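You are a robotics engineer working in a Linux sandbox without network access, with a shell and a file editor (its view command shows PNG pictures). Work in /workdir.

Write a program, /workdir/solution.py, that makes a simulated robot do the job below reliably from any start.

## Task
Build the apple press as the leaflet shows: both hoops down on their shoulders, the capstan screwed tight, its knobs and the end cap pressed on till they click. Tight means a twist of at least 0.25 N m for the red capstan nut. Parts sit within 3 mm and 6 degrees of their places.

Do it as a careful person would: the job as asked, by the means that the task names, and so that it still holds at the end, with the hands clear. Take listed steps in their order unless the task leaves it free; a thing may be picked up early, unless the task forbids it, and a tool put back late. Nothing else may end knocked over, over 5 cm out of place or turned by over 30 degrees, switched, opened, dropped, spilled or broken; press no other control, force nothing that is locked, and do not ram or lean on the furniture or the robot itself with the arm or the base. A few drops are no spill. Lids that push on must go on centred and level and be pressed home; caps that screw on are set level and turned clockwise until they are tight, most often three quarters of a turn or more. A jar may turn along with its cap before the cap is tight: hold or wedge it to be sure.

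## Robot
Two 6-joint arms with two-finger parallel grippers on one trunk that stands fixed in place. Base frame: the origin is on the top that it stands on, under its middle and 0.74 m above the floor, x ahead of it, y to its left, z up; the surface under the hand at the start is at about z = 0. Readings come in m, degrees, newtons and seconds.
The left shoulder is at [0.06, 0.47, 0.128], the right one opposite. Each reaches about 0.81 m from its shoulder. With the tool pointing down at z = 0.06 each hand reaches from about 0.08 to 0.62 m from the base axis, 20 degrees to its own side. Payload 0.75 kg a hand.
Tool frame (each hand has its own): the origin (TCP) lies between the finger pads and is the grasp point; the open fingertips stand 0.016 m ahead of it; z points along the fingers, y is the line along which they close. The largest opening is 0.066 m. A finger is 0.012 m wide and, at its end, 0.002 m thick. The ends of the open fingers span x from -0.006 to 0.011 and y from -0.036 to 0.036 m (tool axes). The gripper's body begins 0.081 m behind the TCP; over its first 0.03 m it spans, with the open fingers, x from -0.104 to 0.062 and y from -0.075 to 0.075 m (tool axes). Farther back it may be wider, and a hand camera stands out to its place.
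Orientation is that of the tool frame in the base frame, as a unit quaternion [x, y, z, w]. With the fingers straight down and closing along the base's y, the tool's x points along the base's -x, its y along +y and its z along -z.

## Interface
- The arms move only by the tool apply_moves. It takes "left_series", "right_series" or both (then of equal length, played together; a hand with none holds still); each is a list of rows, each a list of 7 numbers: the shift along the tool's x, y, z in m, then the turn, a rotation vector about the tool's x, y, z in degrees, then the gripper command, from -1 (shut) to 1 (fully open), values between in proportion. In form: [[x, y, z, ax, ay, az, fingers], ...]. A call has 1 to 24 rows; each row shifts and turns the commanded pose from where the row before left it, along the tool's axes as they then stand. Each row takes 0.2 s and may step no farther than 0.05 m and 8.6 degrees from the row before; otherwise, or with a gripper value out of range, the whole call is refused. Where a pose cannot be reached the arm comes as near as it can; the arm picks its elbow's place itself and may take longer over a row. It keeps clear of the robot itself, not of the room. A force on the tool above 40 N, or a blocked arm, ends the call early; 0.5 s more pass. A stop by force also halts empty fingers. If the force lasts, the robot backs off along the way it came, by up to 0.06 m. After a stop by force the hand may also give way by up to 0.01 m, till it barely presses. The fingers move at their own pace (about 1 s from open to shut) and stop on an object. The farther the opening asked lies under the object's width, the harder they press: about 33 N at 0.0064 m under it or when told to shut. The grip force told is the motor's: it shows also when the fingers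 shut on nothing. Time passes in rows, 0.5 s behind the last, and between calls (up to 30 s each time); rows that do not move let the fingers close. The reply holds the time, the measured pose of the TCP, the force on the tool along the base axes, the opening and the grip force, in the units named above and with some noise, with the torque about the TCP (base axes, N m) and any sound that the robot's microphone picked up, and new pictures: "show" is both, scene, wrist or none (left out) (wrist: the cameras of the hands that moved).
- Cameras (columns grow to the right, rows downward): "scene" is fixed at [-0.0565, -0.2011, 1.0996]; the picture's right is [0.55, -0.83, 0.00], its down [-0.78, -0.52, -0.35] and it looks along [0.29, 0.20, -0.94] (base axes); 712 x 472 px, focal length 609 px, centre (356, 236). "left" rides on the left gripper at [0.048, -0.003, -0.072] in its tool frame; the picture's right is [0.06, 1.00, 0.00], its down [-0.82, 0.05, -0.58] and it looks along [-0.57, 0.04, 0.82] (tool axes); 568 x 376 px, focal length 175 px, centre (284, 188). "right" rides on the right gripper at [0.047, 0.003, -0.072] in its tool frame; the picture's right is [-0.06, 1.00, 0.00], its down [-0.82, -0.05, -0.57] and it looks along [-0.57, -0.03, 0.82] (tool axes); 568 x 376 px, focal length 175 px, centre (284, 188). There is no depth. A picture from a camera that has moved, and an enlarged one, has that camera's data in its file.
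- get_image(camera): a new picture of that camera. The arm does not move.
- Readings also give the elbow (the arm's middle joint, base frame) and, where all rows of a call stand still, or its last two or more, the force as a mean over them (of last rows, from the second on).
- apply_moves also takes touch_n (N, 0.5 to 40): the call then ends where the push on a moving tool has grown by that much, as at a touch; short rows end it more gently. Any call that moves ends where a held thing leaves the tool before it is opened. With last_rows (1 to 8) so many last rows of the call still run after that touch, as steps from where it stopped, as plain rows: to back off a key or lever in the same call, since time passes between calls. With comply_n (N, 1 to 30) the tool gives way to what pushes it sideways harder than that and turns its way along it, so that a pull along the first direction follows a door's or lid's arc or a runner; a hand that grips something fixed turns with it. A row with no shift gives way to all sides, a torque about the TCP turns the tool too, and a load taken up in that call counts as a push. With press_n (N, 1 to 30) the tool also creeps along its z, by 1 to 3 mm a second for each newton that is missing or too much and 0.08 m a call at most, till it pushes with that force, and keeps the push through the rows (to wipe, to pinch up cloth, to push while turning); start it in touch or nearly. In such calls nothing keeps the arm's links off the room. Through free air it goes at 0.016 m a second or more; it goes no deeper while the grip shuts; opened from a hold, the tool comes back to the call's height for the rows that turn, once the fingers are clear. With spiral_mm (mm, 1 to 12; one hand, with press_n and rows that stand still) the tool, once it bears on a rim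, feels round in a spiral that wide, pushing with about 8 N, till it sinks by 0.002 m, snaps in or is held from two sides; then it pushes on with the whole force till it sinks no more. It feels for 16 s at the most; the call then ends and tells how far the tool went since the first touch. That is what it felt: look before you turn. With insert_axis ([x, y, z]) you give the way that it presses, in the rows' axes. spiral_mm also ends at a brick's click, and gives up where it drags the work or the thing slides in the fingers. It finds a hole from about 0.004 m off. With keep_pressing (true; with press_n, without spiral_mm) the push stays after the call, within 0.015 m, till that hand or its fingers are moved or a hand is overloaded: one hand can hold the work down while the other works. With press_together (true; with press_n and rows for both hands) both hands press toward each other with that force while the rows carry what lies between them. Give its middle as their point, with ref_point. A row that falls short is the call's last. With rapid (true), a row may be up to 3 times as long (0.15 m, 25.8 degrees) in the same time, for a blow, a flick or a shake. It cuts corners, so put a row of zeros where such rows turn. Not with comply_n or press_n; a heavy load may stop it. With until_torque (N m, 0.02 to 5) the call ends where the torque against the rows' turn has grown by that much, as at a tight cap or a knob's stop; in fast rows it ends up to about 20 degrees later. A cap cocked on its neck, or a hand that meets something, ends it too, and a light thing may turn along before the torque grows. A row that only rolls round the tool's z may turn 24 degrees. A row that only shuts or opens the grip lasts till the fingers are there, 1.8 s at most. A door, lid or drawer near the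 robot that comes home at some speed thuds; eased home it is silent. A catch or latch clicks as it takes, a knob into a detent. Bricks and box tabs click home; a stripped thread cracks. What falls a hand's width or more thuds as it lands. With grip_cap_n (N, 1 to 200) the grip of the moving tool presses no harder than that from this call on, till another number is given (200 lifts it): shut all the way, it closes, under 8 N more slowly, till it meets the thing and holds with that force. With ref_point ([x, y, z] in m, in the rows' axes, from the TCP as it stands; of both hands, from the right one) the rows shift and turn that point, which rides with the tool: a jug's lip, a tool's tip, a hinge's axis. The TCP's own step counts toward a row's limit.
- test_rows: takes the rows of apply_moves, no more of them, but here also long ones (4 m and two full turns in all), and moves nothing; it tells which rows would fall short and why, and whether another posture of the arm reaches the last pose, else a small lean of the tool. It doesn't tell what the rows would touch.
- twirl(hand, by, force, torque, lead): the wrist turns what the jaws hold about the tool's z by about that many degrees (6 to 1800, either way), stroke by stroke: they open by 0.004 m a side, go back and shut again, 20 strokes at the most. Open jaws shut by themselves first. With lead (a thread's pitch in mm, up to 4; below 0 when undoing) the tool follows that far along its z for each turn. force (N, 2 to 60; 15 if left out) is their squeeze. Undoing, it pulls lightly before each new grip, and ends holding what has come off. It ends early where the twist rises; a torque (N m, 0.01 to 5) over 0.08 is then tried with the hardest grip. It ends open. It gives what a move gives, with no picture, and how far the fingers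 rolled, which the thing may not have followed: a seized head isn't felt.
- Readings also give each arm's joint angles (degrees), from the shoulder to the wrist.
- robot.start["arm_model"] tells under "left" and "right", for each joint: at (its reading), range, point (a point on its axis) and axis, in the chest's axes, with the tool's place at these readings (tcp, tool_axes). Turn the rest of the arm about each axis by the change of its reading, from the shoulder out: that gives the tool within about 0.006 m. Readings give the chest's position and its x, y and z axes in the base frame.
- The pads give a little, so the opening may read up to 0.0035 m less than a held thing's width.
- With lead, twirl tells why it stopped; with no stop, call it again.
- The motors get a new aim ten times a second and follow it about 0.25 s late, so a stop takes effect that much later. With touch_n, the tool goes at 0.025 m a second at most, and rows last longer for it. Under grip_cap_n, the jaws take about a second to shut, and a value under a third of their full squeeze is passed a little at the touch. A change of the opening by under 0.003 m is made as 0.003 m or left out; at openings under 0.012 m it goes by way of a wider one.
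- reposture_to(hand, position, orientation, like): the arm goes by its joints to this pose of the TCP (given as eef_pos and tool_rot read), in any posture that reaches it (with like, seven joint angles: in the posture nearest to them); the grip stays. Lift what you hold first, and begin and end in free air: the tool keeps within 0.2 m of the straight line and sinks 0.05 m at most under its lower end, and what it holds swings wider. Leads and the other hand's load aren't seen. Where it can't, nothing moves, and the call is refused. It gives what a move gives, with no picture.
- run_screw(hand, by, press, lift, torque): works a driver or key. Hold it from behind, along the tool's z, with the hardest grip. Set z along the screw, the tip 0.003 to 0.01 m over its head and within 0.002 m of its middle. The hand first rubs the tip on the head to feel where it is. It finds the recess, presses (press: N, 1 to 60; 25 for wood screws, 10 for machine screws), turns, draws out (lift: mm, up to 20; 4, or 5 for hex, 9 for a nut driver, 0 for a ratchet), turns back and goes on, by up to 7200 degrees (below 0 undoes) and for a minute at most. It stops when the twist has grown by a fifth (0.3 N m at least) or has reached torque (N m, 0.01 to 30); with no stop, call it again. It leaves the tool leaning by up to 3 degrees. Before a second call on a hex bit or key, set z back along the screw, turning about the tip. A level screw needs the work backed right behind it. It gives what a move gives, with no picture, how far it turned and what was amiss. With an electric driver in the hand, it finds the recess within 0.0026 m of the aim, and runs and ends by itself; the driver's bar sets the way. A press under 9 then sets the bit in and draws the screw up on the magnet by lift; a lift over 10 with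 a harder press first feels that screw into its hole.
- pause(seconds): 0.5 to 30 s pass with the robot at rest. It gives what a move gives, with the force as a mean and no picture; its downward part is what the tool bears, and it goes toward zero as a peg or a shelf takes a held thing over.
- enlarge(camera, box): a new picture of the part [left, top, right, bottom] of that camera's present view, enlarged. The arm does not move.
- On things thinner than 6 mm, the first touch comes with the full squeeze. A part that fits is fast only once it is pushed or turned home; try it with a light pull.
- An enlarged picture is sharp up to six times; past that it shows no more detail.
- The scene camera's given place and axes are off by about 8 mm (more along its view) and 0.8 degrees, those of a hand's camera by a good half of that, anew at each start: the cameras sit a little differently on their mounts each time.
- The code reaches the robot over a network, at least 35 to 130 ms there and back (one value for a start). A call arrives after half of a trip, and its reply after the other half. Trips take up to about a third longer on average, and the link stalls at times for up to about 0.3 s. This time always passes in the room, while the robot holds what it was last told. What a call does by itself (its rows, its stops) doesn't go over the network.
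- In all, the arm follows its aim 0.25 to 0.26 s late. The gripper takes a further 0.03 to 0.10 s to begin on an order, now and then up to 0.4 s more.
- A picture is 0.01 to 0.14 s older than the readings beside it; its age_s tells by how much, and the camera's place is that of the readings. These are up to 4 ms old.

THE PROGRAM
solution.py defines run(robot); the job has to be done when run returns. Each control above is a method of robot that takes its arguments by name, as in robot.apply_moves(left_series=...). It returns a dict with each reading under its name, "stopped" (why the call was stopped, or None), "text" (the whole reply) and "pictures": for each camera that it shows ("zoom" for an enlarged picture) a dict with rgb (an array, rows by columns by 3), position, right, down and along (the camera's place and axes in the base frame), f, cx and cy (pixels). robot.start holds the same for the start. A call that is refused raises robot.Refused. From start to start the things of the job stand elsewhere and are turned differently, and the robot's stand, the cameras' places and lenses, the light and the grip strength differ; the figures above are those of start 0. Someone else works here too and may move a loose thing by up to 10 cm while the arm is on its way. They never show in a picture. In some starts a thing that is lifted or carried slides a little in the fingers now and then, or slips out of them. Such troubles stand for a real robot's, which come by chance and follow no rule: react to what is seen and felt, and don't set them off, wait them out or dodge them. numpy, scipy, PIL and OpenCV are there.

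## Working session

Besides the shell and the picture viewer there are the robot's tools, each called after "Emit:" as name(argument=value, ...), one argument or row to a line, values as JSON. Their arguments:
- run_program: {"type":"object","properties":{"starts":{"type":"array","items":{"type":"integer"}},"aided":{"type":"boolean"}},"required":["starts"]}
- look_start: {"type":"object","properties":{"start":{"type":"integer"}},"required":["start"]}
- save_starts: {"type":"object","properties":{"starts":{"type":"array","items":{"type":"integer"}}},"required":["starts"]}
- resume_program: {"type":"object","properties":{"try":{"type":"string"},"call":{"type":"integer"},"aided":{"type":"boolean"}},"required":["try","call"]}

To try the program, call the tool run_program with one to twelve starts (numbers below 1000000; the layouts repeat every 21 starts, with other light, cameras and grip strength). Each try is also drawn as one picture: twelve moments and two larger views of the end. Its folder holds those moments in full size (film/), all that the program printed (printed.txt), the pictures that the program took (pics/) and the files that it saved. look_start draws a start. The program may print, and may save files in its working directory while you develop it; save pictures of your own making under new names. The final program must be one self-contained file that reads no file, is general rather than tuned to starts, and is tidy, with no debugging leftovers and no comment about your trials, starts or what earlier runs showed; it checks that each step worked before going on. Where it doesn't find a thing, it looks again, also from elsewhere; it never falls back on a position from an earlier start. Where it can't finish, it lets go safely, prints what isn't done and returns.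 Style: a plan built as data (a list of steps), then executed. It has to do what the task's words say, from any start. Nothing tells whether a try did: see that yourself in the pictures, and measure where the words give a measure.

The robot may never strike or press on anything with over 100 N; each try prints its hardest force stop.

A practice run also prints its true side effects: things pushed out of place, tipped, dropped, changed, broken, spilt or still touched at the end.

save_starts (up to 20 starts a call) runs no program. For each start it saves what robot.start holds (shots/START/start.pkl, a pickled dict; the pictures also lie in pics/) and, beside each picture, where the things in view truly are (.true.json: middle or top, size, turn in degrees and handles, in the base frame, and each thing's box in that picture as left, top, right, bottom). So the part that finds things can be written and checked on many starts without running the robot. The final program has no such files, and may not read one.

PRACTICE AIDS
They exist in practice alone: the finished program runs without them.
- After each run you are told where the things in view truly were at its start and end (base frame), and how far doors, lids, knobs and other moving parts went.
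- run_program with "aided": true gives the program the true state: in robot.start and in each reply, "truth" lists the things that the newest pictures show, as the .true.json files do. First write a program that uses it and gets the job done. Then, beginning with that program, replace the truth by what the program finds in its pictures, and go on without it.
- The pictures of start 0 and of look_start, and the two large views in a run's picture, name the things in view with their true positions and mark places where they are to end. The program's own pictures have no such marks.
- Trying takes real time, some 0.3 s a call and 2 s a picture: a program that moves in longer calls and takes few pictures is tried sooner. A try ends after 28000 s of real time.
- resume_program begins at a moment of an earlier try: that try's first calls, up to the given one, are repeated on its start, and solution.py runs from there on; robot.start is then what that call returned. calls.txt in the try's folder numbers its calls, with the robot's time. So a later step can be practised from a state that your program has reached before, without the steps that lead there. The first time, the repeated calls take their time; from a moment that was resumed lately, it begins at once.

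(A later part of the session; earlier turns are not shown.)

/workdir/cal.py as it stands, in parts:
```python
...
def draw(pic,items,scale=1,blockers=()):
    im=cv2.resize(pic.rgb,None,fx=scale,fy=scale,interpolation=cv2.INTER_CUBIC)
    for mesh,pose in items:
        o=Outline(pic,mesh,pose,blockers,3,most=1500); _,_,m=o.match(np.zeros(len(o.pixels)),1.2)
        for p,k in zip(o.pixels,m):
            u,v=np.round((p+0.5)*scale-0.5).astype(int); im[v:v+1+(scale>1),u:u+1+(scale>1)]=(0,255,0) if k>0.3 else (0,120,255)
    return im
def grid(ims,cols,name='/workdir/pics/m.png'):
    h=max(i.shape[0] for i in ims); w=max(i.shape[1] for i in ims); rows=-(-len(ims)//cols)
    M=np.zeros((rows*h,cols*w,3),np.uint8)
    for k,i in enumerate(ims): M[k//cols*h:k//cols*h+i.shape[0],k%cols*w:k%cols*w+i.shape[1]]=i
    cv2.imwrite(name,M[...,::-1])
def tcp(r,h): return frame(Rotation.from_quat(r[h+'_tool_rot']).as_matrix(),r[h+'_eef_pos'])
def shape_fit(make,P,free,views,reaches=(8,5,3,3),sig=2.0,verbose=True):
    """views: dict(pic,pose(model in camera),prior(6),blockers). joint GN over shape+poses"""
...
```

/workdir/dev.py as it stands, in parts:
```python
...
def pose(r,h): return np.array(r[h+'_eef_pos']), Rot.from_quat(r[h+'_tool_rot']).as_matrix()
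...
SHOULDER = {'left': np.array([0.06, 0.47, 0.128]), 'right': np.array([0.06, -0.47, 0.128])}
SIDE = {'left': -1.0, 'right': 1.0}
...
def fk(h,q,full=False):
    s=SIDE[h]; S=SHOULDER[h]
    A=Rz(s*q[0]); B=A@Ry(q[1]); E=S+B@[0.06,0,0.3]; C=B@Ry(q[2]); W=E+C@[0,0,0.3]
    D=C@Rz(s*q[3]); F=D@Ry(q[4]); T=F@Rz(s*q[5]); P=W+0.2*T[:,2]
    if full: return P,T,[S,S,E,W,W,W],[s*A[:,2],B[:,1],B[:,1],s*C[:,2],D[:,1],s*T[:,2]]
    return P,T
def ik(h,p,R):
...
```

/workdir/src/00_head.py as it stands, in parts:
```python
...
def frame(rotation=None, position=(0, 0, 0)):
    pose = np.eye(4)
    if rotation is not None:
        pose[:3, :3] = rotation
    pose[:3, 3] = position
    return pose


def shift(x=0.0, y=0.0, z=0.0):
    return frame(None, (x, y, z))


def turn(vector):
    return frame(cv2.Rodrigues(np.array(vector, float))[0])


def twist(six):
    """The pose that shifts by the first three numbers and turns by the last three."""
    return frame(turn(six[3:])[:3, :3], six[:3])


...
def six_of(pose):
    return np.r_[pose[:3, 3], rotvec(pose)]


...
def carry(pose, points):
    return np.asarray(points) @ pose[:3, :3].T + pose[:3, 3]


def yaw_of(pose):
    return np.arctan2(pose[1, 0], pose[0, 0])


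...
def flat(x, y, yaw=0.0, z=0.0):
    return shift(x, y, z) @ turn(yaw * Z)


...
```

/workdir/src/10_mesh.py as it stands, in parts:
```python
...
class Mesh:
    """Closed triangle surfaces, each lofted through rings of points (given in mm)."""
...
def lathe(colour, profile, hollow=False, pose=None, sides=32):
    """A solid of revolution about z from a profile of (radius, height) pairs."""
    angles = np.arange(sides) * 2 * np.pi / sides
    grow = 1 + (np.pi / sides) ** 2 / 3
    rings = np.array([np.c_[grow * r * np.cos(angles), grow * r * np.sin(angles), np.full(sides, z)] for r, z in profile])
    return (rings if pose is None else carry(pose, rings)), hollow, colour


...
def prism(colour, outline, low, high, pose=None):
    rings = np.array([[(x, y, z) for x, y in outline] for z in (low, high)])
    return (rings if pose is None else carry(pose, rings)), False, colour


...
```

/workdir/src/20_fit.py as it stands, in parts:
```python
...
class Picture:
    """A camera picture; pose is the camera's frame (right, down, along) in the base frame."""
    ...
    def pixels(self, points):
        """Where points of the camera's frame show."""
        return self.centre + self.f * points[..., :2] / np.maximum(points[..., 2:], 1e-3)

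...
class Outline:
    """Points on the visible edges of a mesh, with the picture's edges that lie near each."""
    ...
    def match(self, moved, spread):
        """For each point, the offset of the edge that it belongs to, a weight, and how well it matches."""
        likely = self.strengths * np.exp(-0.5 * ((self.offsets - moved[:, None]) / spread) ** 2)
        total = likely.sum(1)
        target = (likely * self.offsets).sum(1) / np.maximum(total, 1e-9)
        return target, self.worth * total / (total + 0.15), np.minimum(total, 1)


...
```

View /workdir/pics/m.png

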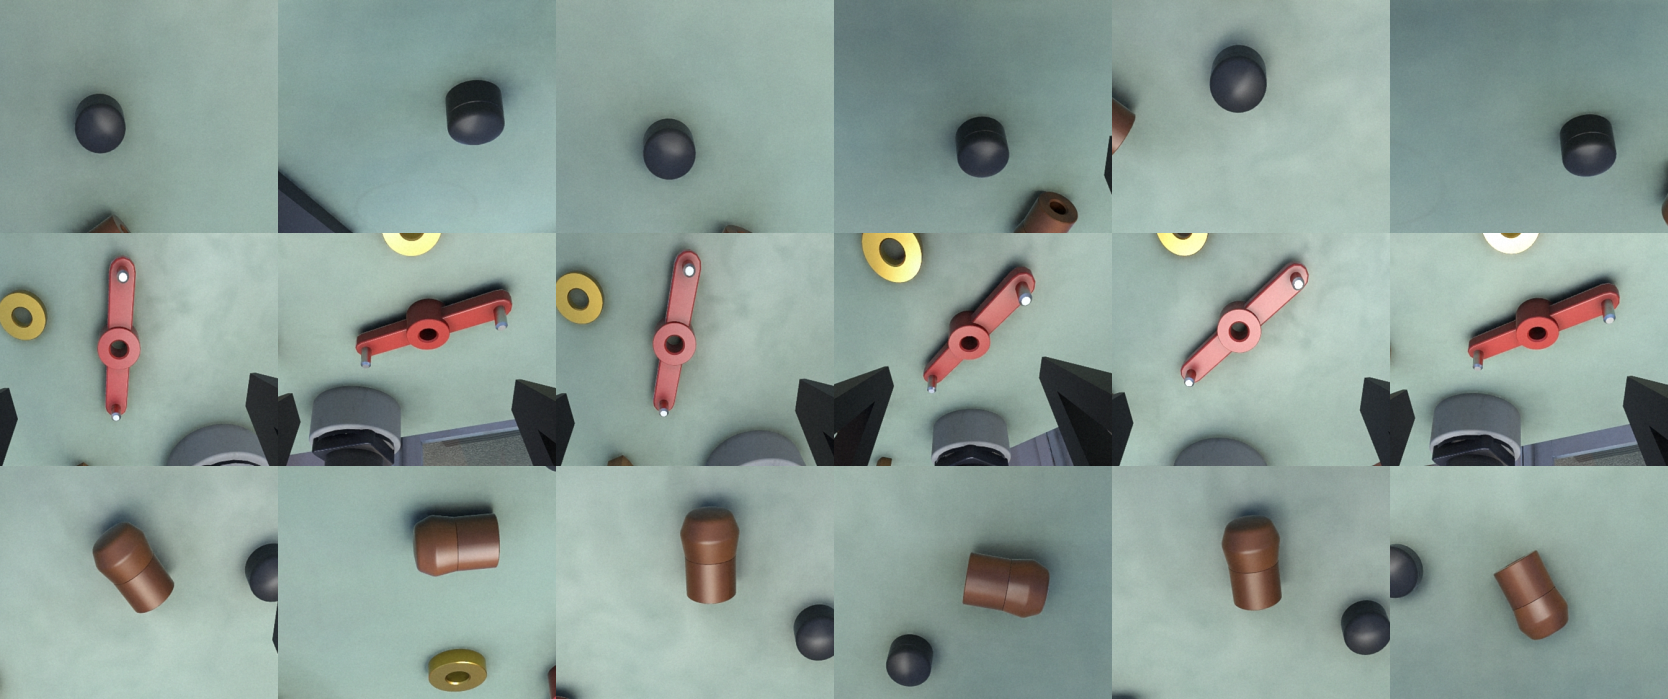

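```bash
cd /workdir; cat > cal_parts.py <<'E'
from cal import *
import dev,sys
from scipy.optimize import least_squares
def FK(h,q): p,R=dev.fk(h,q); return frame(R,p)
def calib(s):
    P,V=pickle.load(open('pan_cal.pkl','rb')); V=[v for v in V if v['s']==s and v['cam']!='scene']
    for v in V:
        h=v['cam'];T=tcp(v['r'],h); v['q']=dev.ik(h,T[:3,3],T[:3,:3])[0]; v['mount']=inv(T)@v['told']
    M={h:[v for v in V if v['cam']==h][0]['mount'] for h in('left','right')}
    def cam(x,h,q): k=0 if h=='left' else 12; return FK(h,q+x[k:k+6])@twist(x[k+6:k+12])@M[h]
    def res(x):
        W=V[0]['W']@twist(x[24:30]); o=[]
        for v in V:
            e=six_of(inv(W)@cam(x,v['cam'],v['q'])@v['fit']); o.append(np.r_[e[:3]/MM/.3,e[3:]/DEG/.12])
        pr=np.r_[[.05]*6,[.005]*3,[.008]*3]
        return np.r_[np.ravel(o),x[:24]/np.r_[pr,pr],x[24:]/[.003,.003,.0002,.001,.001,.02]]
    r=least_squares(res,np.zeros(30),loss='soft_l1'); x=r.x
    print(s,'rms',np.sqrt((r.fun[:-30].reshape(-1,6)**2).mean(0)).round(2),'pan',(x[24:27]/MM).round(1),(x[27:]/DEG).round(2))
    return (lambda h,r: cam(x,h,dev.ik(h,*dev.pose(r,h))[0])),V[0]['W']@twist(x[24:30])
def stave(P):
    def ring(z,xi,R,w=None):
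        w=P['w']; ys=np.linspace(-w,w,7)
        return [(xi,w,z),(xi,-w,z)]+[(np.sqrt(R*R-y*y)-46,y,z) for y in ys]
    return Mesh(([ring(0,0,P['R0']),ring(P['z1'],0,P['R0']),ring(P['z1'],0,P['R1']),ring(P['z2'],0,P['R1']),ring(P['z2'],0,P['R2']),ring(P['z3'],0,P['R2']),ring(P['H'],0,P['R3'])],False,'oak'))
def at(P): return flat(P['px'],P['py'],P.get('pa',0)*DEG)
def knobpose(P): return at(P)@shift(0,0,P['pz'])@turn((90+P['pt'])*DEG*Y)@shift(0,0,-17)
def capstan(P):
    T=at(P); L=P['L']; w=P['w']; a=np.linspace(-90,90,7)*DEG
    out=[(L+w*np.cos(t),w*np.sin(t)) for t in a]; out+=[(-x,-y) for x,y in out]
    return Mesh(lathe('red',[(P['ri'],0),(P['r'],0),(P['r'],P['h']),(P['ri'],P['h'])],True,T,24),
      *[prism('red',[(s*x,s*y) for x,y in out[:7]+[(10,w),(10,-w)]],P['z0'],P['z1'],T) for s in(1,-1)],
      *[lathe('steel',[(P['pr'],P['z1']),(P['pr'],P['pc']),(P['pt'],P['ph'])],pose=T@shift(s*P['pl']),sides=12) for s in(1,-1)])
MODELS=dict(
 cap=(lambda P:Mesh(lathe('black',[(P['r'],0),(P['r'],P['z1']),(P['r2'],P['z2']),(1,P['h'])],pose=at(P),sides=24)),dict(r=10,z1=15,r2=7,z2=18,h=19.5)),
 knob=(lambda P:Mesh(lathe('walnut',[(4,14),(4,0),(P['r'],0),(P['r'],P['z1']),(P['r2'],P['z2']),(P['r3'],P['z3']),(P['r4'],P['h'])],pose=knobpose(P),sides=24)),dict(r=10,z1=17,r2=11.7,z2=27,r3=9,z3=33,r4=4,h=35,pz=11,pt=-3)),
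 capstan=(capstan,dict(L=52,w=9,ri=6,r=15,h=20,z0=8,z1=16,pr=4,pc=30,pt=3,ph=32,pl=52)),
 drain=(lambda P:Mesh(lathe('steel',[(P['ri'],0),(P['r'],0),(P['r'],P['t']),(P['rh'],P['t']),(P['rh'],P['h']),(P['ri'],P['h'])],True,at(P))),dict(ri=7.5,r=41,t=3,rh=13,h=18)),
 wooden=(lambda P:Mesh(lathe('ply',[(P['ri'],0),(P['r'],0),(P['r'],P['t']),(P['ri'],P['t'])],True,at(P)),lathe('red',[(P['ri'],P['t']),(P['rh'],P['t']),(P['rh'],P['h']),(P['ri'],P['h'])],True,at(P))),dict(ri=7,r=40,t=12,rh=18,h=28)),
 block=(lambda P:Mesh(lathe('beech',[(P['ri'],0),(P['r'],0),(P['r'],P['h']),(P['ri'],P['h'])],True,at(P))),dict(ri=7,r=24,h=28)),
 washer=(lambda P:Mesh(lathe('brass',[(P['ri'],0),(P['r'],0),(P['r'],P['h']),(P['ri'],P['h'])],True,at(P))),dict(ri=7,r=17,h=9)),
 black=(lambda P:Mesh(lathe('black',[(P['ri'],0),(P['r'],0),(P['r'],P['h']),(P['ri'],P['h'])],True,at(P),48)),dict(ri=62,r=65,h=18)),
 silver=(lambda P:Mesh(lathe('steel',[(P['ri'],0),(P['r'],0),(P['r'],P['h']),(P['ri'],P['h'])],True,at(P),48)),dict(ri=58,r=61,h=13)),
)
if __name__=='__main__':
    for s in (4,6): calib(s)
    cam,W=calib(8)
    import cal_pan; PP=pickle.load(open('pan_cal.pkl','rb'))[0]
    L=pickle.load(open('runs/008_start8/log.pkl','rb'))
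    e=[e for e in L if e['tag']=='pan'][0]; pic=Picture(e['pic']); base=pic.told
    F=fit([(pic,cal_pan.pan(PP),[])],lambda x:[inv(base@twist(x))@W],[.008]*3+[.014]*3,(40,16,8,4)); scene=base@twist(F.x); print('scene',F.x,F.score)
    for e in L:
        e['p']=Picture(e['pic']); e['p'].pose=scene if e['cam']=='scene' else cam(e['cam'],e['r'])
    truth=L[0]['truth']; ims=[]
    def search(es,mesh,P0,yaws,rng=0.0):
        best=None
        for yaw in yaws:
          for dx,dy in itertools.product((-rng,0,rng) if rng else (0,),repeat=2):
            B=flat(P0[0]+dx,P0[1]+dy,yaw*DEG)
            F=fit([(e['p'],mesh,[]) for e in es],lambda x:[inv(e['p'].pose)@B@flat(*x) for e in es],[.01,.01,.3],(30,12,5))
            if best is None or F.score>best[0]: best=(F.score,B@flat(*F.x))
        return best
    for name,(make,P) in MODELS.items():
        es=[e for e in L if e['tag']==name]; P={**P,'px':0,'py':0}
        if name in('knob','capstan'): P['pa']=0
        sc,B=search(es,make(P),es[0]['P'],range(0,360,45) if 'pa' in P else [0],0.008 if name in('cap','knob','capstan') else 0)
        print(name,sc,B[:3,3],yaw_of(B)/DEG,es[0]['P'])
        views=[dict(pic=e['p'],pose=inv(e['p'].pose)@B,prior=[.0004]*3+[.002]*3) for e in es]
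        P=shape_fit(make,P,list(P),views,(8,6,4,3),sig=2,verbose=False)
        for v in (views[1],views[-1]):
            c=v['pic'].pixels(carry(v['fit'],[0,0,0.01])).astype(int); im=draw(v['pic'],[(make(P),v['fit'])]); ims.append(im[max(0,c[1]-130):c[1]+130,max(0,c[0]-140):c[0]+140])
    SP=dict(w=16,R0=65,z1=30,R1=61,z2=70,R2=57,z3=90,H=97,R3=54); views=[]
    for t in truth:
        if 'stave' not in t['name']: continue
        es=[e for e in L if e['tag']=='stave' and np.allclose(e['P'],t['centre'])]; best=None
        for da in (90,-90):
            B=flat(*t['centre'][:2],(t['yaw']+da)*DEG,t['foot_top_z'][0])@shift(-0.0095)
            F=fit([(e['p'],stave(SP),[]) for e in es],lambda x:[inv(e['p'].pose)@B@flat(*x) for e in es],[.003,.003,.03],(16,8,5))
            if best is None or F.score>best[0]: best=(F.score,da,F.x,B@flat(*F.x))
        print(best[:3]); views+=[dict(pic=e['p'],pose=inv(e['p'].pose)@best[3],prior=[.0005]*3+[.004]*3) for e in es]
    SP=shape_fit(stave,SP,list(SP),views,(14,10,8,6,4,3),sig=4,verbose=False)
    for v in views[1:13:2]:
        c=v['pic'].pixels(carry(v['fit'],[0.01,0,0.055])).astype(int); im=draw(v['pic'],[(stave(SP),v['fit'])]); ims.append(im[max(0,c[1]-130):c[1]+130,max(0,c[0]-140):c[0]+140])
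    grid(ims,6)
E
python3 cal_parts.py | grep -v '^sd'
```

```text
4 rms [0.97 0.9  1.04 0.68 0.76 0.61] pan [-1.8  0.5 -0.2] [-0.03 -0.07 -0.1 ]
6 rms [1.4  1.22 1.56 0.8  0.85 0.58] pan [-1.3  1.4  0.1] [-0.02 -0.09  0.07]
8 rms [1.14 1.22 1.53 1.05 0.78 0.89] pan [-2.1  4.2 -0. ] [-0.08  0.11  0.88]
scene [ 0.0039 -0.0035  0.0039 -0.005  -0.013  -0.0135] 0.6922964729450735
cap 0.39896299207944946 [ 0.1566 -0.2863  0.    ] -3.572593962308301 [ 0.1582 -0.2952  0.01  ]
{'r': 10.43, 'z1': 13.13, 'r2': 8.77, 'z2': 14.87, 'h': 19.5, 'px': 0.37, 'py': 0.15}
knob 0.3985304758824502 [ 0.1923 -0.2375  0.    ] 2.604908999036258 [ 0.1959 -0.2484  0.01  ]
{'r': 10.27, 'z1': 16.82, 'r2': 11.76, 'z2': 26.16, 'r3': 8.82, 'z3': 32.58, 'r4': 3.58, 'h': 33.91, 'pz': 11.65, 'pt': -2.69, 'px': 0.43, 'py': -0.23, 'pa': 0.11}
capstan 0.43413697137170265 [ 0.1102 -0.113   0.    ] -86.04100014661246 [ 0.1117 -0.1212  0.015 ]
{'L': 52.33, 'w': 8.41, 'ri': 7.62, 'r': 15.83, 'h': 19.98, 'z0': 7.24, 'z1': 15.9, 'pr': 3.95, 'pc': 30.33, 'pt': 2.53, 'ph': 31.99, 'pl': 52.12, 'px': 0.15, 'py': -0.47, 'pa': 0.01}
drain 0.5060432726777137 [ 0.477  -0.2516  0.    ] -0.6088498882103927 [ 0.477 -0.256  0.009]
{'ri': 7.43, 'r': 40.61, 't': 3.4, 'rh': 12.74, 'h': 18.86, 'px': -0.43, 'py': -0.03}
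wooden 0.3565473468476186 [ 0.3328 -0.2407  0.    ] -0.36330447476596417 [ 0.333 -0.244  0.014]
{'ri': 7.04, 'r': 40.39, 't': 15.97, 'rh': 17.82, 'h': 27.63, 'px': -0.16, 'py': 0.15}
block 0.458846687388471 [0.5108 0.1898 0.    ] 2.760854856581816 [0.516 0.185 0.014]
{'ri': 6.69, 'r': 23.97, 'h': 27.31, 'px': 0.51, 'py': 0.07}
washer 0.40336658318506 [ 0.1818 -0.1249  0.    ] 3.0895801616811682 [ 0.183 -0.128  0.005]
{'ri': 7.48, 'r': 16.57, 'h': 10.4, 'px': -0.57, 'py': -0.5}
black 0.5161893781649954 [ 0.3525 -0.372   0.    ] 0.9890932661629878 [ 0.352 -0.376  0.009]
{'ri': 61.93, 'r': 64.92, 'h': 17.11, 'px': -0.02, 'py': 0.04}
silver 0.3270527857577098 [0.4634 0.3066 0.    ] 2.083264874725188 [0.471 0.3   0.007]
{'ri': 58.13, 'r': 60.34, 'h': 13.53, 'px': 0.26, 'py': -0.8}
(np.float64(0.21697030895430688), 90, array([-0.0022, -0.0024,  0.0714]))
(np.float64(0.3458668789405959), 90, array([-0.0045,  0.0046,  0.0085]))
(np.float64(0.5230812578543418), 90, array([ 0.0009, -0.003 ,  0.0076]))
(np.float64(0.3098220326559655), 90, array([0.002 , 0.0039, 0.0009]))
(np.float64(0.2823491220425606), 90, array([-0.0064, -0.0022,  0.0076]))
(np.float64(0.238615105856934), 90, array([ 0.0026, -0.0012,  0.0661]))
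(np.float64(0.2354379626137785), 90, array([-0.0042,  0.0031,  0.0263]))
(np.float64(0.287119609636138), 90, array([0.0038, 0.0058, 0.0229]))
{'w': 16.21, 'R0': 64.56, 'z1': 31.25, 'R1': 60.32, 'z2': 73.34, 'R2': 55.92, 'z3': 90.91, 'H': 97.07, 'R3': 51.83}
```

View /workdir/pics/m.png

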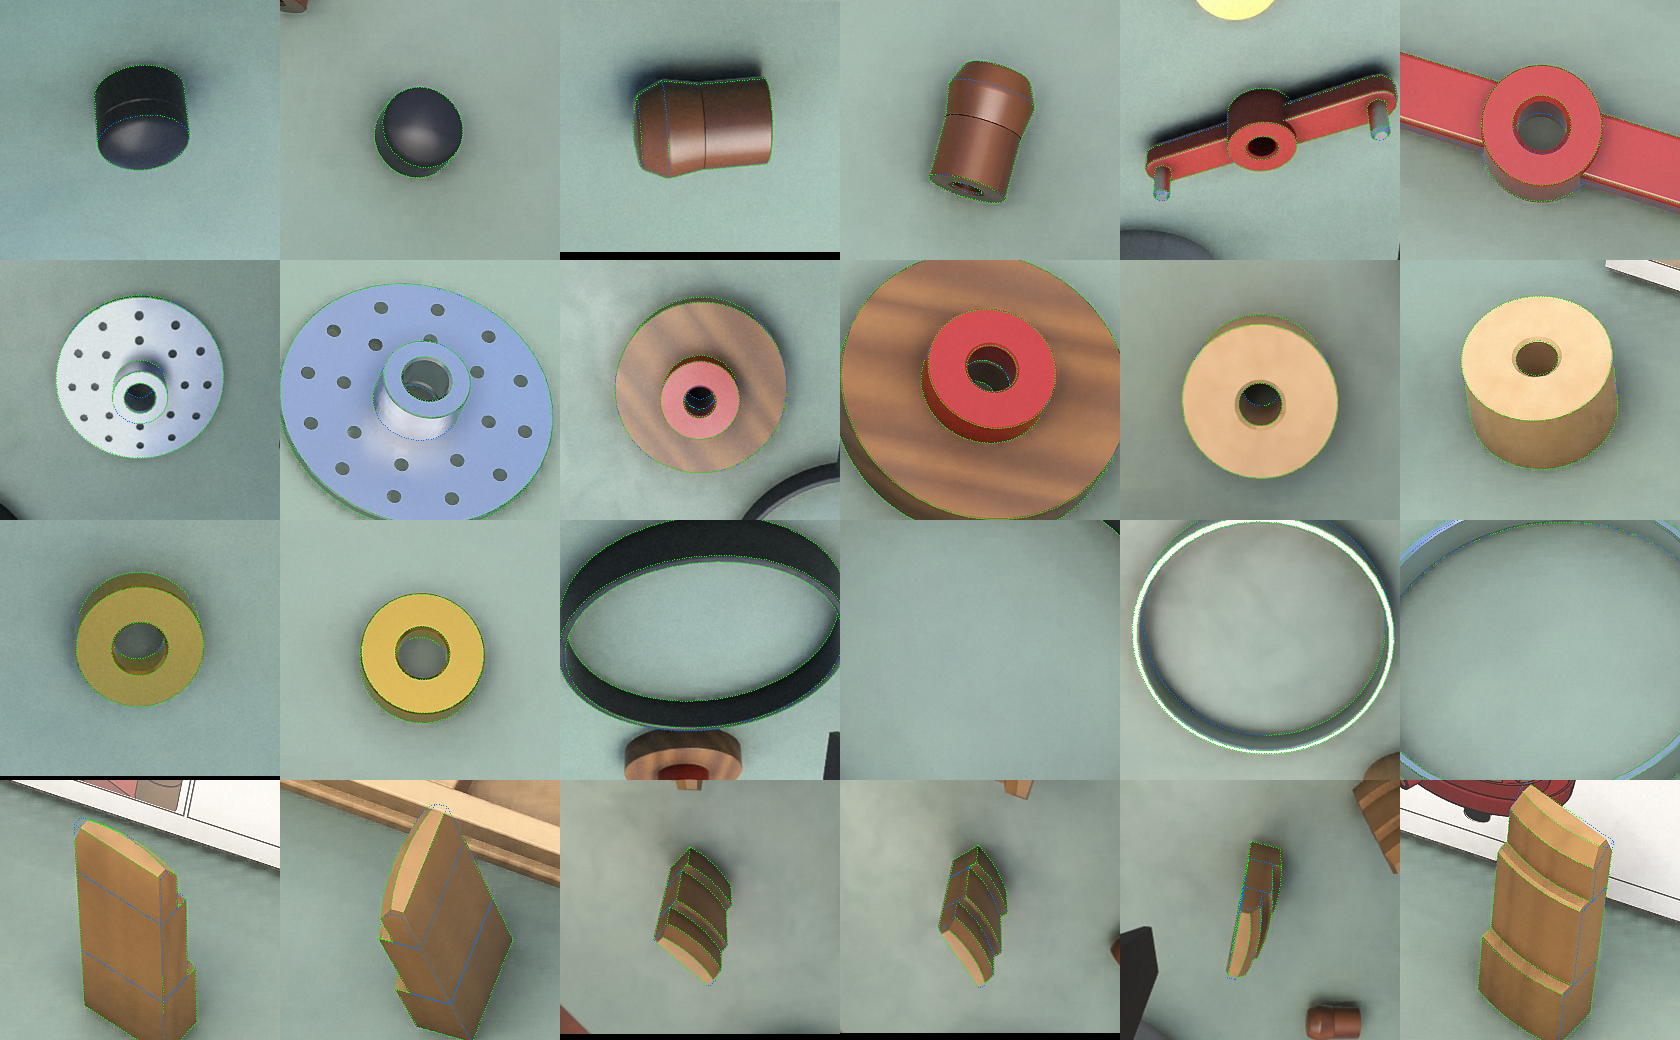

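```bash
cd /workdir; cat > kin_err.py <<'E'
from cal import *
import dev
from scipy.optimize import least_squares
def FK(h,q,l):
    s=dev.SIDE[h]
    return shift(*dev.SHOULDER[h])@turn(s*q[0]*Z)@turn(q[1]*Y)@shift(0.06+l[0],0,0.3+l[1])@turn(q[2]*Y)@shift(0,0,0.3+l[2])@turn(s*q[3]*Z)@turn(q[4]*Y)@turn(s*q[5]*Z)@shift(0,0,0.2)
P,VV=pickle.load(open('pan_cal.pkl','rb'))
for s in (4,6,8):
    V=[v for v in VV if v['s']==s and v['cam']!='scene']
    for v in V:
        h=v['cam'];T=tcp(v['r'],h); v['q']=dev.ik(h,T[:3,3],T[:3,:3])[0]; v['mount']=inv(T)@v['told']
    M={h:[v for v in V if v['cam']==h][0]['mount'] for h in('left','right')}
    for mode in ('','scale','scale base','scale base tilt','scale link','scale gain'):
        def cam(x,h,q):
            k=0 if h=='left' else 27; y=x[k:k+27]
            B=shift(*dev.SHOULDER[h])@twist(np.r_[y[12:15]*('base' in mode),y[15:18]*('tilt' in mode)])@shift(*-dev.SHOULDER[h])
            return B@FK(h,q+y[:6]+y[21:27]*('gain' in mode)*(q-np.array([1,.4,.9,0,1.8,0])),y[18:21]*('link' in mode))@twist(y[6:12])@M[h]
        def res(x):
            W=V[0]['W']@twist(x[54:60]); o=[]
            for v in V:
                f=v['fit'].copy(); f[:3,3]*=1+x[60]*('scale' in mode)
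                e=six_of(inv(W)@cam(x,v['cam'],v['q'])@f@shift(0,0,0.04))-[0,0,0.04,0,0,0]; o.append(np.r_[e[:3]/MM/.3,e[3:]/DEG/.12])
            pr=np.r_[[.05]*6,[.005]*3,[.008]*3,[.004]*3,[.01]*3,[.002]*3,[.01]*6]
            return np.r_[np.ravel(o),x[:54]/np.r_[pr,pr],x[54:]/[.002,.0004,.0002,.0005,.0005,.005,.01]]
        r=least_squares(res,np.zeros(61),loss='soft_l1'); x=r.x
        print(s,mode,'cost %.0f'%r.cost,'rms',np.sqrt((r.fun[:-61].reshape(-1,6)**2).mean(0)).round(2),'pan',(x[54:57]/MM).round(1),(x[57:60]/DEG).round(2),'sc %.4f'%x[60],[ (x[k+12:k+15]/MM).round(1) for k in(0,27)] if 'base' in mode else '',[ (x[k+15:k+18]/DEG).round(2) for k in(0,27)] if 'tilt' in mode else '',[ (x[k+18:k+21]/MM).round(1) for k in(0,27)] if 'link' in mode else '',[x[k+21:k+27].round(3) for k in(0,27)] if 'gain' in mode else '')
E
python3 kin_err.py | sed 's/  */ /g; s/array//g'
```

```text
4 cost 72 rms [0.9 0.86 1.03 0.67 0.78 0.61] pan [-2. 0.4 -0.2] [-0.02 -0.03 -0.11] sc 0.0000 
4 scale cost 68 rms [0.93 0.76 0.93 0.67 0.79 0.62] pan [-2.5 0.3 -0.1] [-0.02 -0.02 -0.11] sc -0.0035 
4 scale base cost 60 rms [0.74 0.69 0.9 0.69 0.76 0.63] pan [-0.4 0. 0. ] [-0. -0.01 -0.05] sc -0.0041 [([ 0.4, -1.7, 0.5]), ([ 1.2, 0.7, -0.8])] 
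4 scale base tilt cost 58 rms [0.75 0.72 0.88 0.64 0.69 0.64] pan [-0.4 0. -0. ] [-0. -0. -0.06] sc -0.0039 [([ 0.3, -1.9, 0.9]), ([ 1.3, 0.8, -0.2])] [([ 0.2 , 0.14, -0.04]), ([-0.26, 0.2 , 0.01])] 
4 scale link cost 59 rms [0.75 0.66 0.86 0.68 0.76 0.64] pan [-0.6 0.1 -0. ] [-0.01 -0.01 -0.1 ] sc -0.0015 [([0.2, 1.6, 0.6]), ([0.1, 0.6, 0.6])] 
4 scale gain cost 60 rms [0.74 0.67 0.86 0.69 0.78 0.61] pan [-1.5 0.4 -0. ] [-0.02 -0.02 -0.09] sc -0.0027 [([-0.002, 0.003, 0.003, 0.002, 0.003, -0. ]), ([-0.002, 0.001, 0.003, -0. , 0.002, -0.001])]
6 cost 111 rms [1.41 1.1 1.61 0.82 0.85 0.58] pan [-1.4 1.3 0.1] [-0.02 -0.06 0.03] sc 0.0000 
6 scale cost 89 rms [1.18 0.89 1.23 0.82 0.82 0.59] pan [-2.6 1.2 0.5] [-0.02 -0.03 0.04] sc -0.0085 
6 scale base cost 68 rms [0.89 0.68 1.19 0.7 0.71 0.54] pan [-1.6 0. 0. ] [-0.01 -0.04 0.01] sc -0.0064 [([ 3.6, 0.4, -0.2]), ([ 2.7, -3.3, -0.1])] 
6 scale base tilt cost 66 rms [0.86 0.71 1.14 0.7 0.71 0.53] pan [-1.5 0. 0. ] [-0. -0. 0.01] sc -0.0065 [([3.6, 0.3, 0.1]), ([ 2.6, -3.2, -0.3])] [([0.12, 0.1 , 0. ]), ([ 0.1 , 0.08, -0.04])] 
6 scale link cost 72 rms [0.88 0.7 1.16 0.71 0.71 0.54] pan [-5.4 1.2 0.1] [-0.02 -0.03 0.05] sc -0.0104 [([-0.1, -0.6, -1.2]), ([-0.2, -1.8, -1.4])] 
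6 scale gain cost 73 rms [0.85 0.7 1.14 0.81 0.74 0.6 ] pan [-4.4 1. 0.1] [-0.02 -0.05 0.03] sc -0.0039 [([ 0.004, 0.007, 0.004, -0.002, -0.001, -0. ]), ([ 0.008, 0.005, 0.002, 0.001, -0. , 0. ])]
8 cost 121 rms [1.03 1.15 1.58 1.07 0.79 0.91] pan [-1.8 4.1 -0. ] [-0.04 0.06 0.83] sc 0.0000 
8 scale cost 108 rms [0.77 1.15 1.27 1.04 0.76 0.87] pan [-3. 4.4 0. ] [-0.05 0.09 0.8 ] sc -0.0071 
8 scale base cost 84 rms [0.74 0.92 1.18 0.96 0.68 0.8 ] pan [-1. 0. -0.] [-0.04 0.11 0.15] sc -0.0054 [([10., 1., -0.]), ([-0.2, -3.9, 1.8])] 
8 scale base tilt cost 74 rms [0.7 0.82 1.09 1.01 0.64 0.76] pan [-0.9 0. -0. ] [-0. -0. 0.16] sc -0.0058 [([9.9, 1. , 0.4]), ([-0.3, -4. , 0.9])] [([ 0.37, -0.17, -0. ]), ([-0.03, -0.04, -0.04])] 
8 scale link cost 97 rms [0.75 0.95 1.22 0.98 0.68 0.8 ] pan [-6.4 3.8 0. ] [-0.04 0.11 0.69] sc -0.0100 [([-0.1, -1.1, -0.8]), ([-0.3, -1.3, -2.1])] 
8 scale gain cost 90 rms [0.71 0.96 1.01 1.05 0.76 0.73] pan [-4.7 2.1 0.1] [-0.08 0.09 0.65] sc -0.0058 [([-0.004, 0.003, 0.004, -0.003, 0.003, -0.002]), ([ 0.008, 0.007, -0.001, -0.001, -0.004, 0. ])]
```

```bash
cd /workdir; cat > cal_fing.py <<'E'
from cal import *
import cal_parts as cp, dev
def fmesh(P,opening):
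    out=[]
    for s in (1,-1):
        rings=[]
        for z,x0,x1,t in ((16,P['x0'],P['x1'],P['t0']),(-22,P['xa0'],P['xa1'],P['ta']),(-62,P['xb0'],P['xa1']+12,22)):
            y=(16-z)*P['slant']/100+opening*500+P['gap']; rings.append([(x0,s*y,z),(x1,s*y,z),(x1,s*(y+t),z),(x0,s*(y+t),z)])
        out.append((rings,False,'black'))
    return Mesh(*out)
P=dict(slant=12,x0=-3.5,x1=8.5,t0=2,xa0=-17,xa1=21,ta=15,xb0=-30,gap=0)
views=[]
for s in (4,6,8):
    cam,W=cp.calib(s)
    for e in pickle.load(open(f'runs/007_start{s}/log.pkl','rb')):
        if e['tag']=='fing':
            pic=Picture(e['pic']); h=e['cam']; views.append(dict(pic=pic,o=e['r'][h+'_opening'],s=s,h=h,T=inv(pic.told)@tcp(e['r'],h)))
print([v['o'] for v in views[:3]])
for it in range(3):
    # joint pose for three openings
    for k in range(0,len(views),3):
        vs=views[k:k+3]; ms=[fmesh(P,v['o']) for v in vs]; T=vs[0]['T']
        F=fit([(v['pic'],m,[]) for v,m in zip(vs,ms)],lambda x:[inv(twist(x)@inv(T))]*3,[.005]*3+[.008]*3,(40,20,10,5) if it==0 else (10,5),start=vs[0].get('m'))
        for v in vs: v['m']=F.x; v['pose']=inv(twist(F.x)@inv(T))
        if it==2: print(vs[0]['s'],vs[0]['h'],(-F.x[:3]/MM*-1).round(1),(F.x[3:]/DEG).round(2),np.round(F.scores,2),np.sqrt(np.diag(F.covariance))*1000)
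    # shape: simple GN with fixed poses
    from scipy.optimize import least_squares
    free=['slant','x0','t0','xa0','xa1','ta','xb0','gap']
    for reach in (10,5):
        O=[Outline(v['pic'],fmesh(P,v['o']),v['pose'],[],reach) for v in views]
        def mv(d):
            Q={**P,**{k:P[k]+a for k,a in zip(free,d)}}; Q['x1']=Q['x0']+12; out=[]
            for v,o in zip(views,O):
                V=fmesh(Q,v['o']).points; p=V[o.ends[:,0]]*(1-o.share)+V[o.ends[:,1]]*o.share
                out.append(((v['pic'].pixels(carry(v['pose'],p))-o.pixels)*o.across).sum(1))
            return out
        J=np.stack([np.concatenate(mv(0.01*e))/0.01 for e in np.eye(len(free))],1); d=np.zeros(len(free))
        for sp in np.geomspace(reach/2,0.8,8):
            now=mv(d); t,w,_=(np.concatenate(a) for a in zip(*[o.match(n,sp) for o,n in zip(O,now)]))
            d+=np.linalg.solve((J.T*w)@J+np.eye(len(free))*3,(J.T*w)@(t-np.concatenate(now))-3*d)
        P={**P,**{k:P[k]+a for k,a in zip(free,d)}}; P['x1']=P['x0']+12
    print({k:round(float(a),2) for k,a in P.items()})
grid([draw(v['pic'],[(fmesh(P,v['o']),v['pose'])]) for v in views[:3]],3)
E
python3 cal_fing.py | sed 's/  */ /g'
```

```text
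4 rms [0.97 0.9 1.04 0.68 0.76 0.61] pan [-1.8 0.5 -0.2] [-0.03 -0.07 -0.1 ]
6 rms [1.4 1.22 1.56 0.8 0.85 0.58] pan [-1.3 1.4 0.1] [-0.02 -0.09 0.07]
8 rms [1.14 1.22 1.53 1.05 0.78 0.89] pan [-2.1 4.2 -0. ] [-0.08 0.11 0.88]
[0.066, 0.033, 0.0]
{'slant': 11.51, 'x0': -2.83, 'x1': 9.17, 't0': 2.94, 'xa0': -16.9, 'xa1': 21.02, 'ta': 14.88, 'xb0': -30.91, 'gap': 0.09}
{'slant': 12.57, 'x0': -2.17, 'x1': 9.83, 't0': 3.18, 'xa0': -16.89, 'xa1': 20.52, 'ta': 14.03, 'xb0': -33.61, 'gap': -0.23}
4 left [ 4.3 -2.2 3.3] [-0.44 -0.44 -0.47] [0.6 0.39 0.17] [0.1501 0.1148 0.3373 2.6978 2.853 2.913 ]
4 right [-2.4 -0.3 15.6] [-0.12 -2.51 -0.12] [0.66 0.75 0.63] [0.0926 0.0582 0.1604 2.2172 2.354 1.8 ]
6 left [-1.4 -1.9 9.3] [-1.07 -1.91 -0.12] [0.64 0.53 0.22] [0.1292 0.0945 0.2652 2.5736 2.8875 2.2701]
6 right [-3.5 -1.6 6.7] [-0.08 -2.41 0.3 ] [0.59 0.59 0.41] [0.1238 0.0841 0.2738 2.3333 2.5398 1.879 ]
8 left [ 8.9 0.4 -1.7] [-0.41 0.46 -0.32] [0.47 0.35 0.22] [0.1058 0.1072 0.1656 2.3679 2.8573 2.821 ]
8 right [1.9 1.2 3.7] [-0.11 -2.05 0.21] [0.64 0.58 0.25] [0.1477 0.096 0.3191 2.4438 2.9736 2.1734]
{'slant': 13.75, 'x0': -1.25, 'x1': 10.75, 't0': 2.44, 'xa0': -16.47, 'xa1': 19.6, 'ta': 15.64, 'xb0': -34.17, 'gap': -0.79}
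```

View /workdir/pics/m.png

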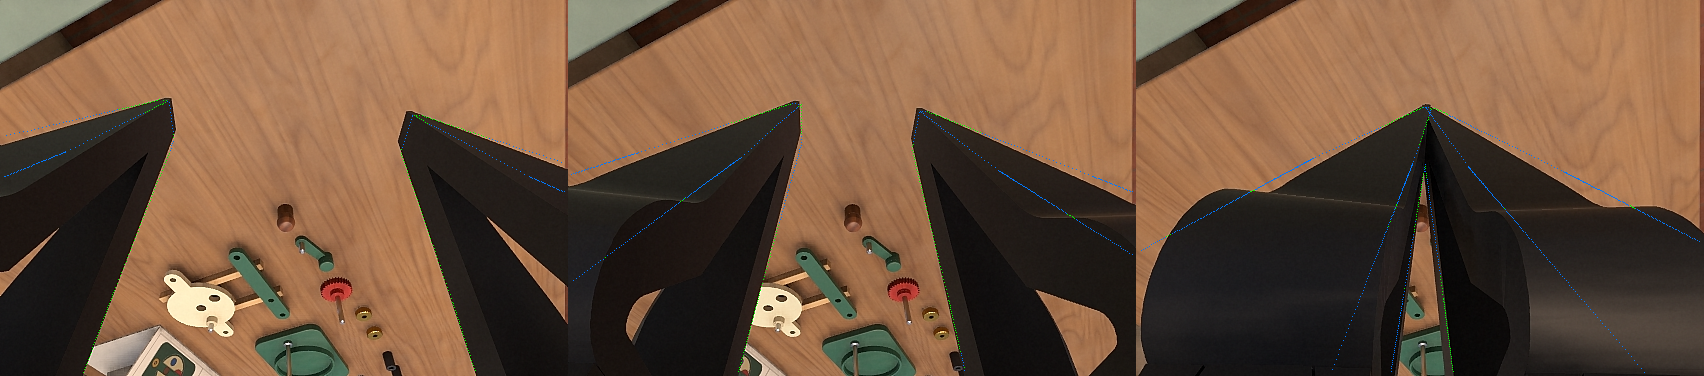

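```bash
cd /workdir && ls && wc -l src/* *.py
```

```text
cal.py
cal_fing.py
cal_pan.py
cal_parts.py
dev.py
kin_err.py
mont.py
pan_cal.pkl
pics
runs
shots
solution.py
src
start0
   85 src/00_head.py
   65 src/10_mesh.py
  170 src/20_fit.py
   15 src/base0.py
   26 src/kin.py
   52 src/xlib.py
   59 cal.py
   43 cal_fing.py
   37 cal_pan.py
   83 cal_parts.py
   93 dev.py
   26 kin_err.py
   15 mont.py
  135 solution.py
  904 total
```

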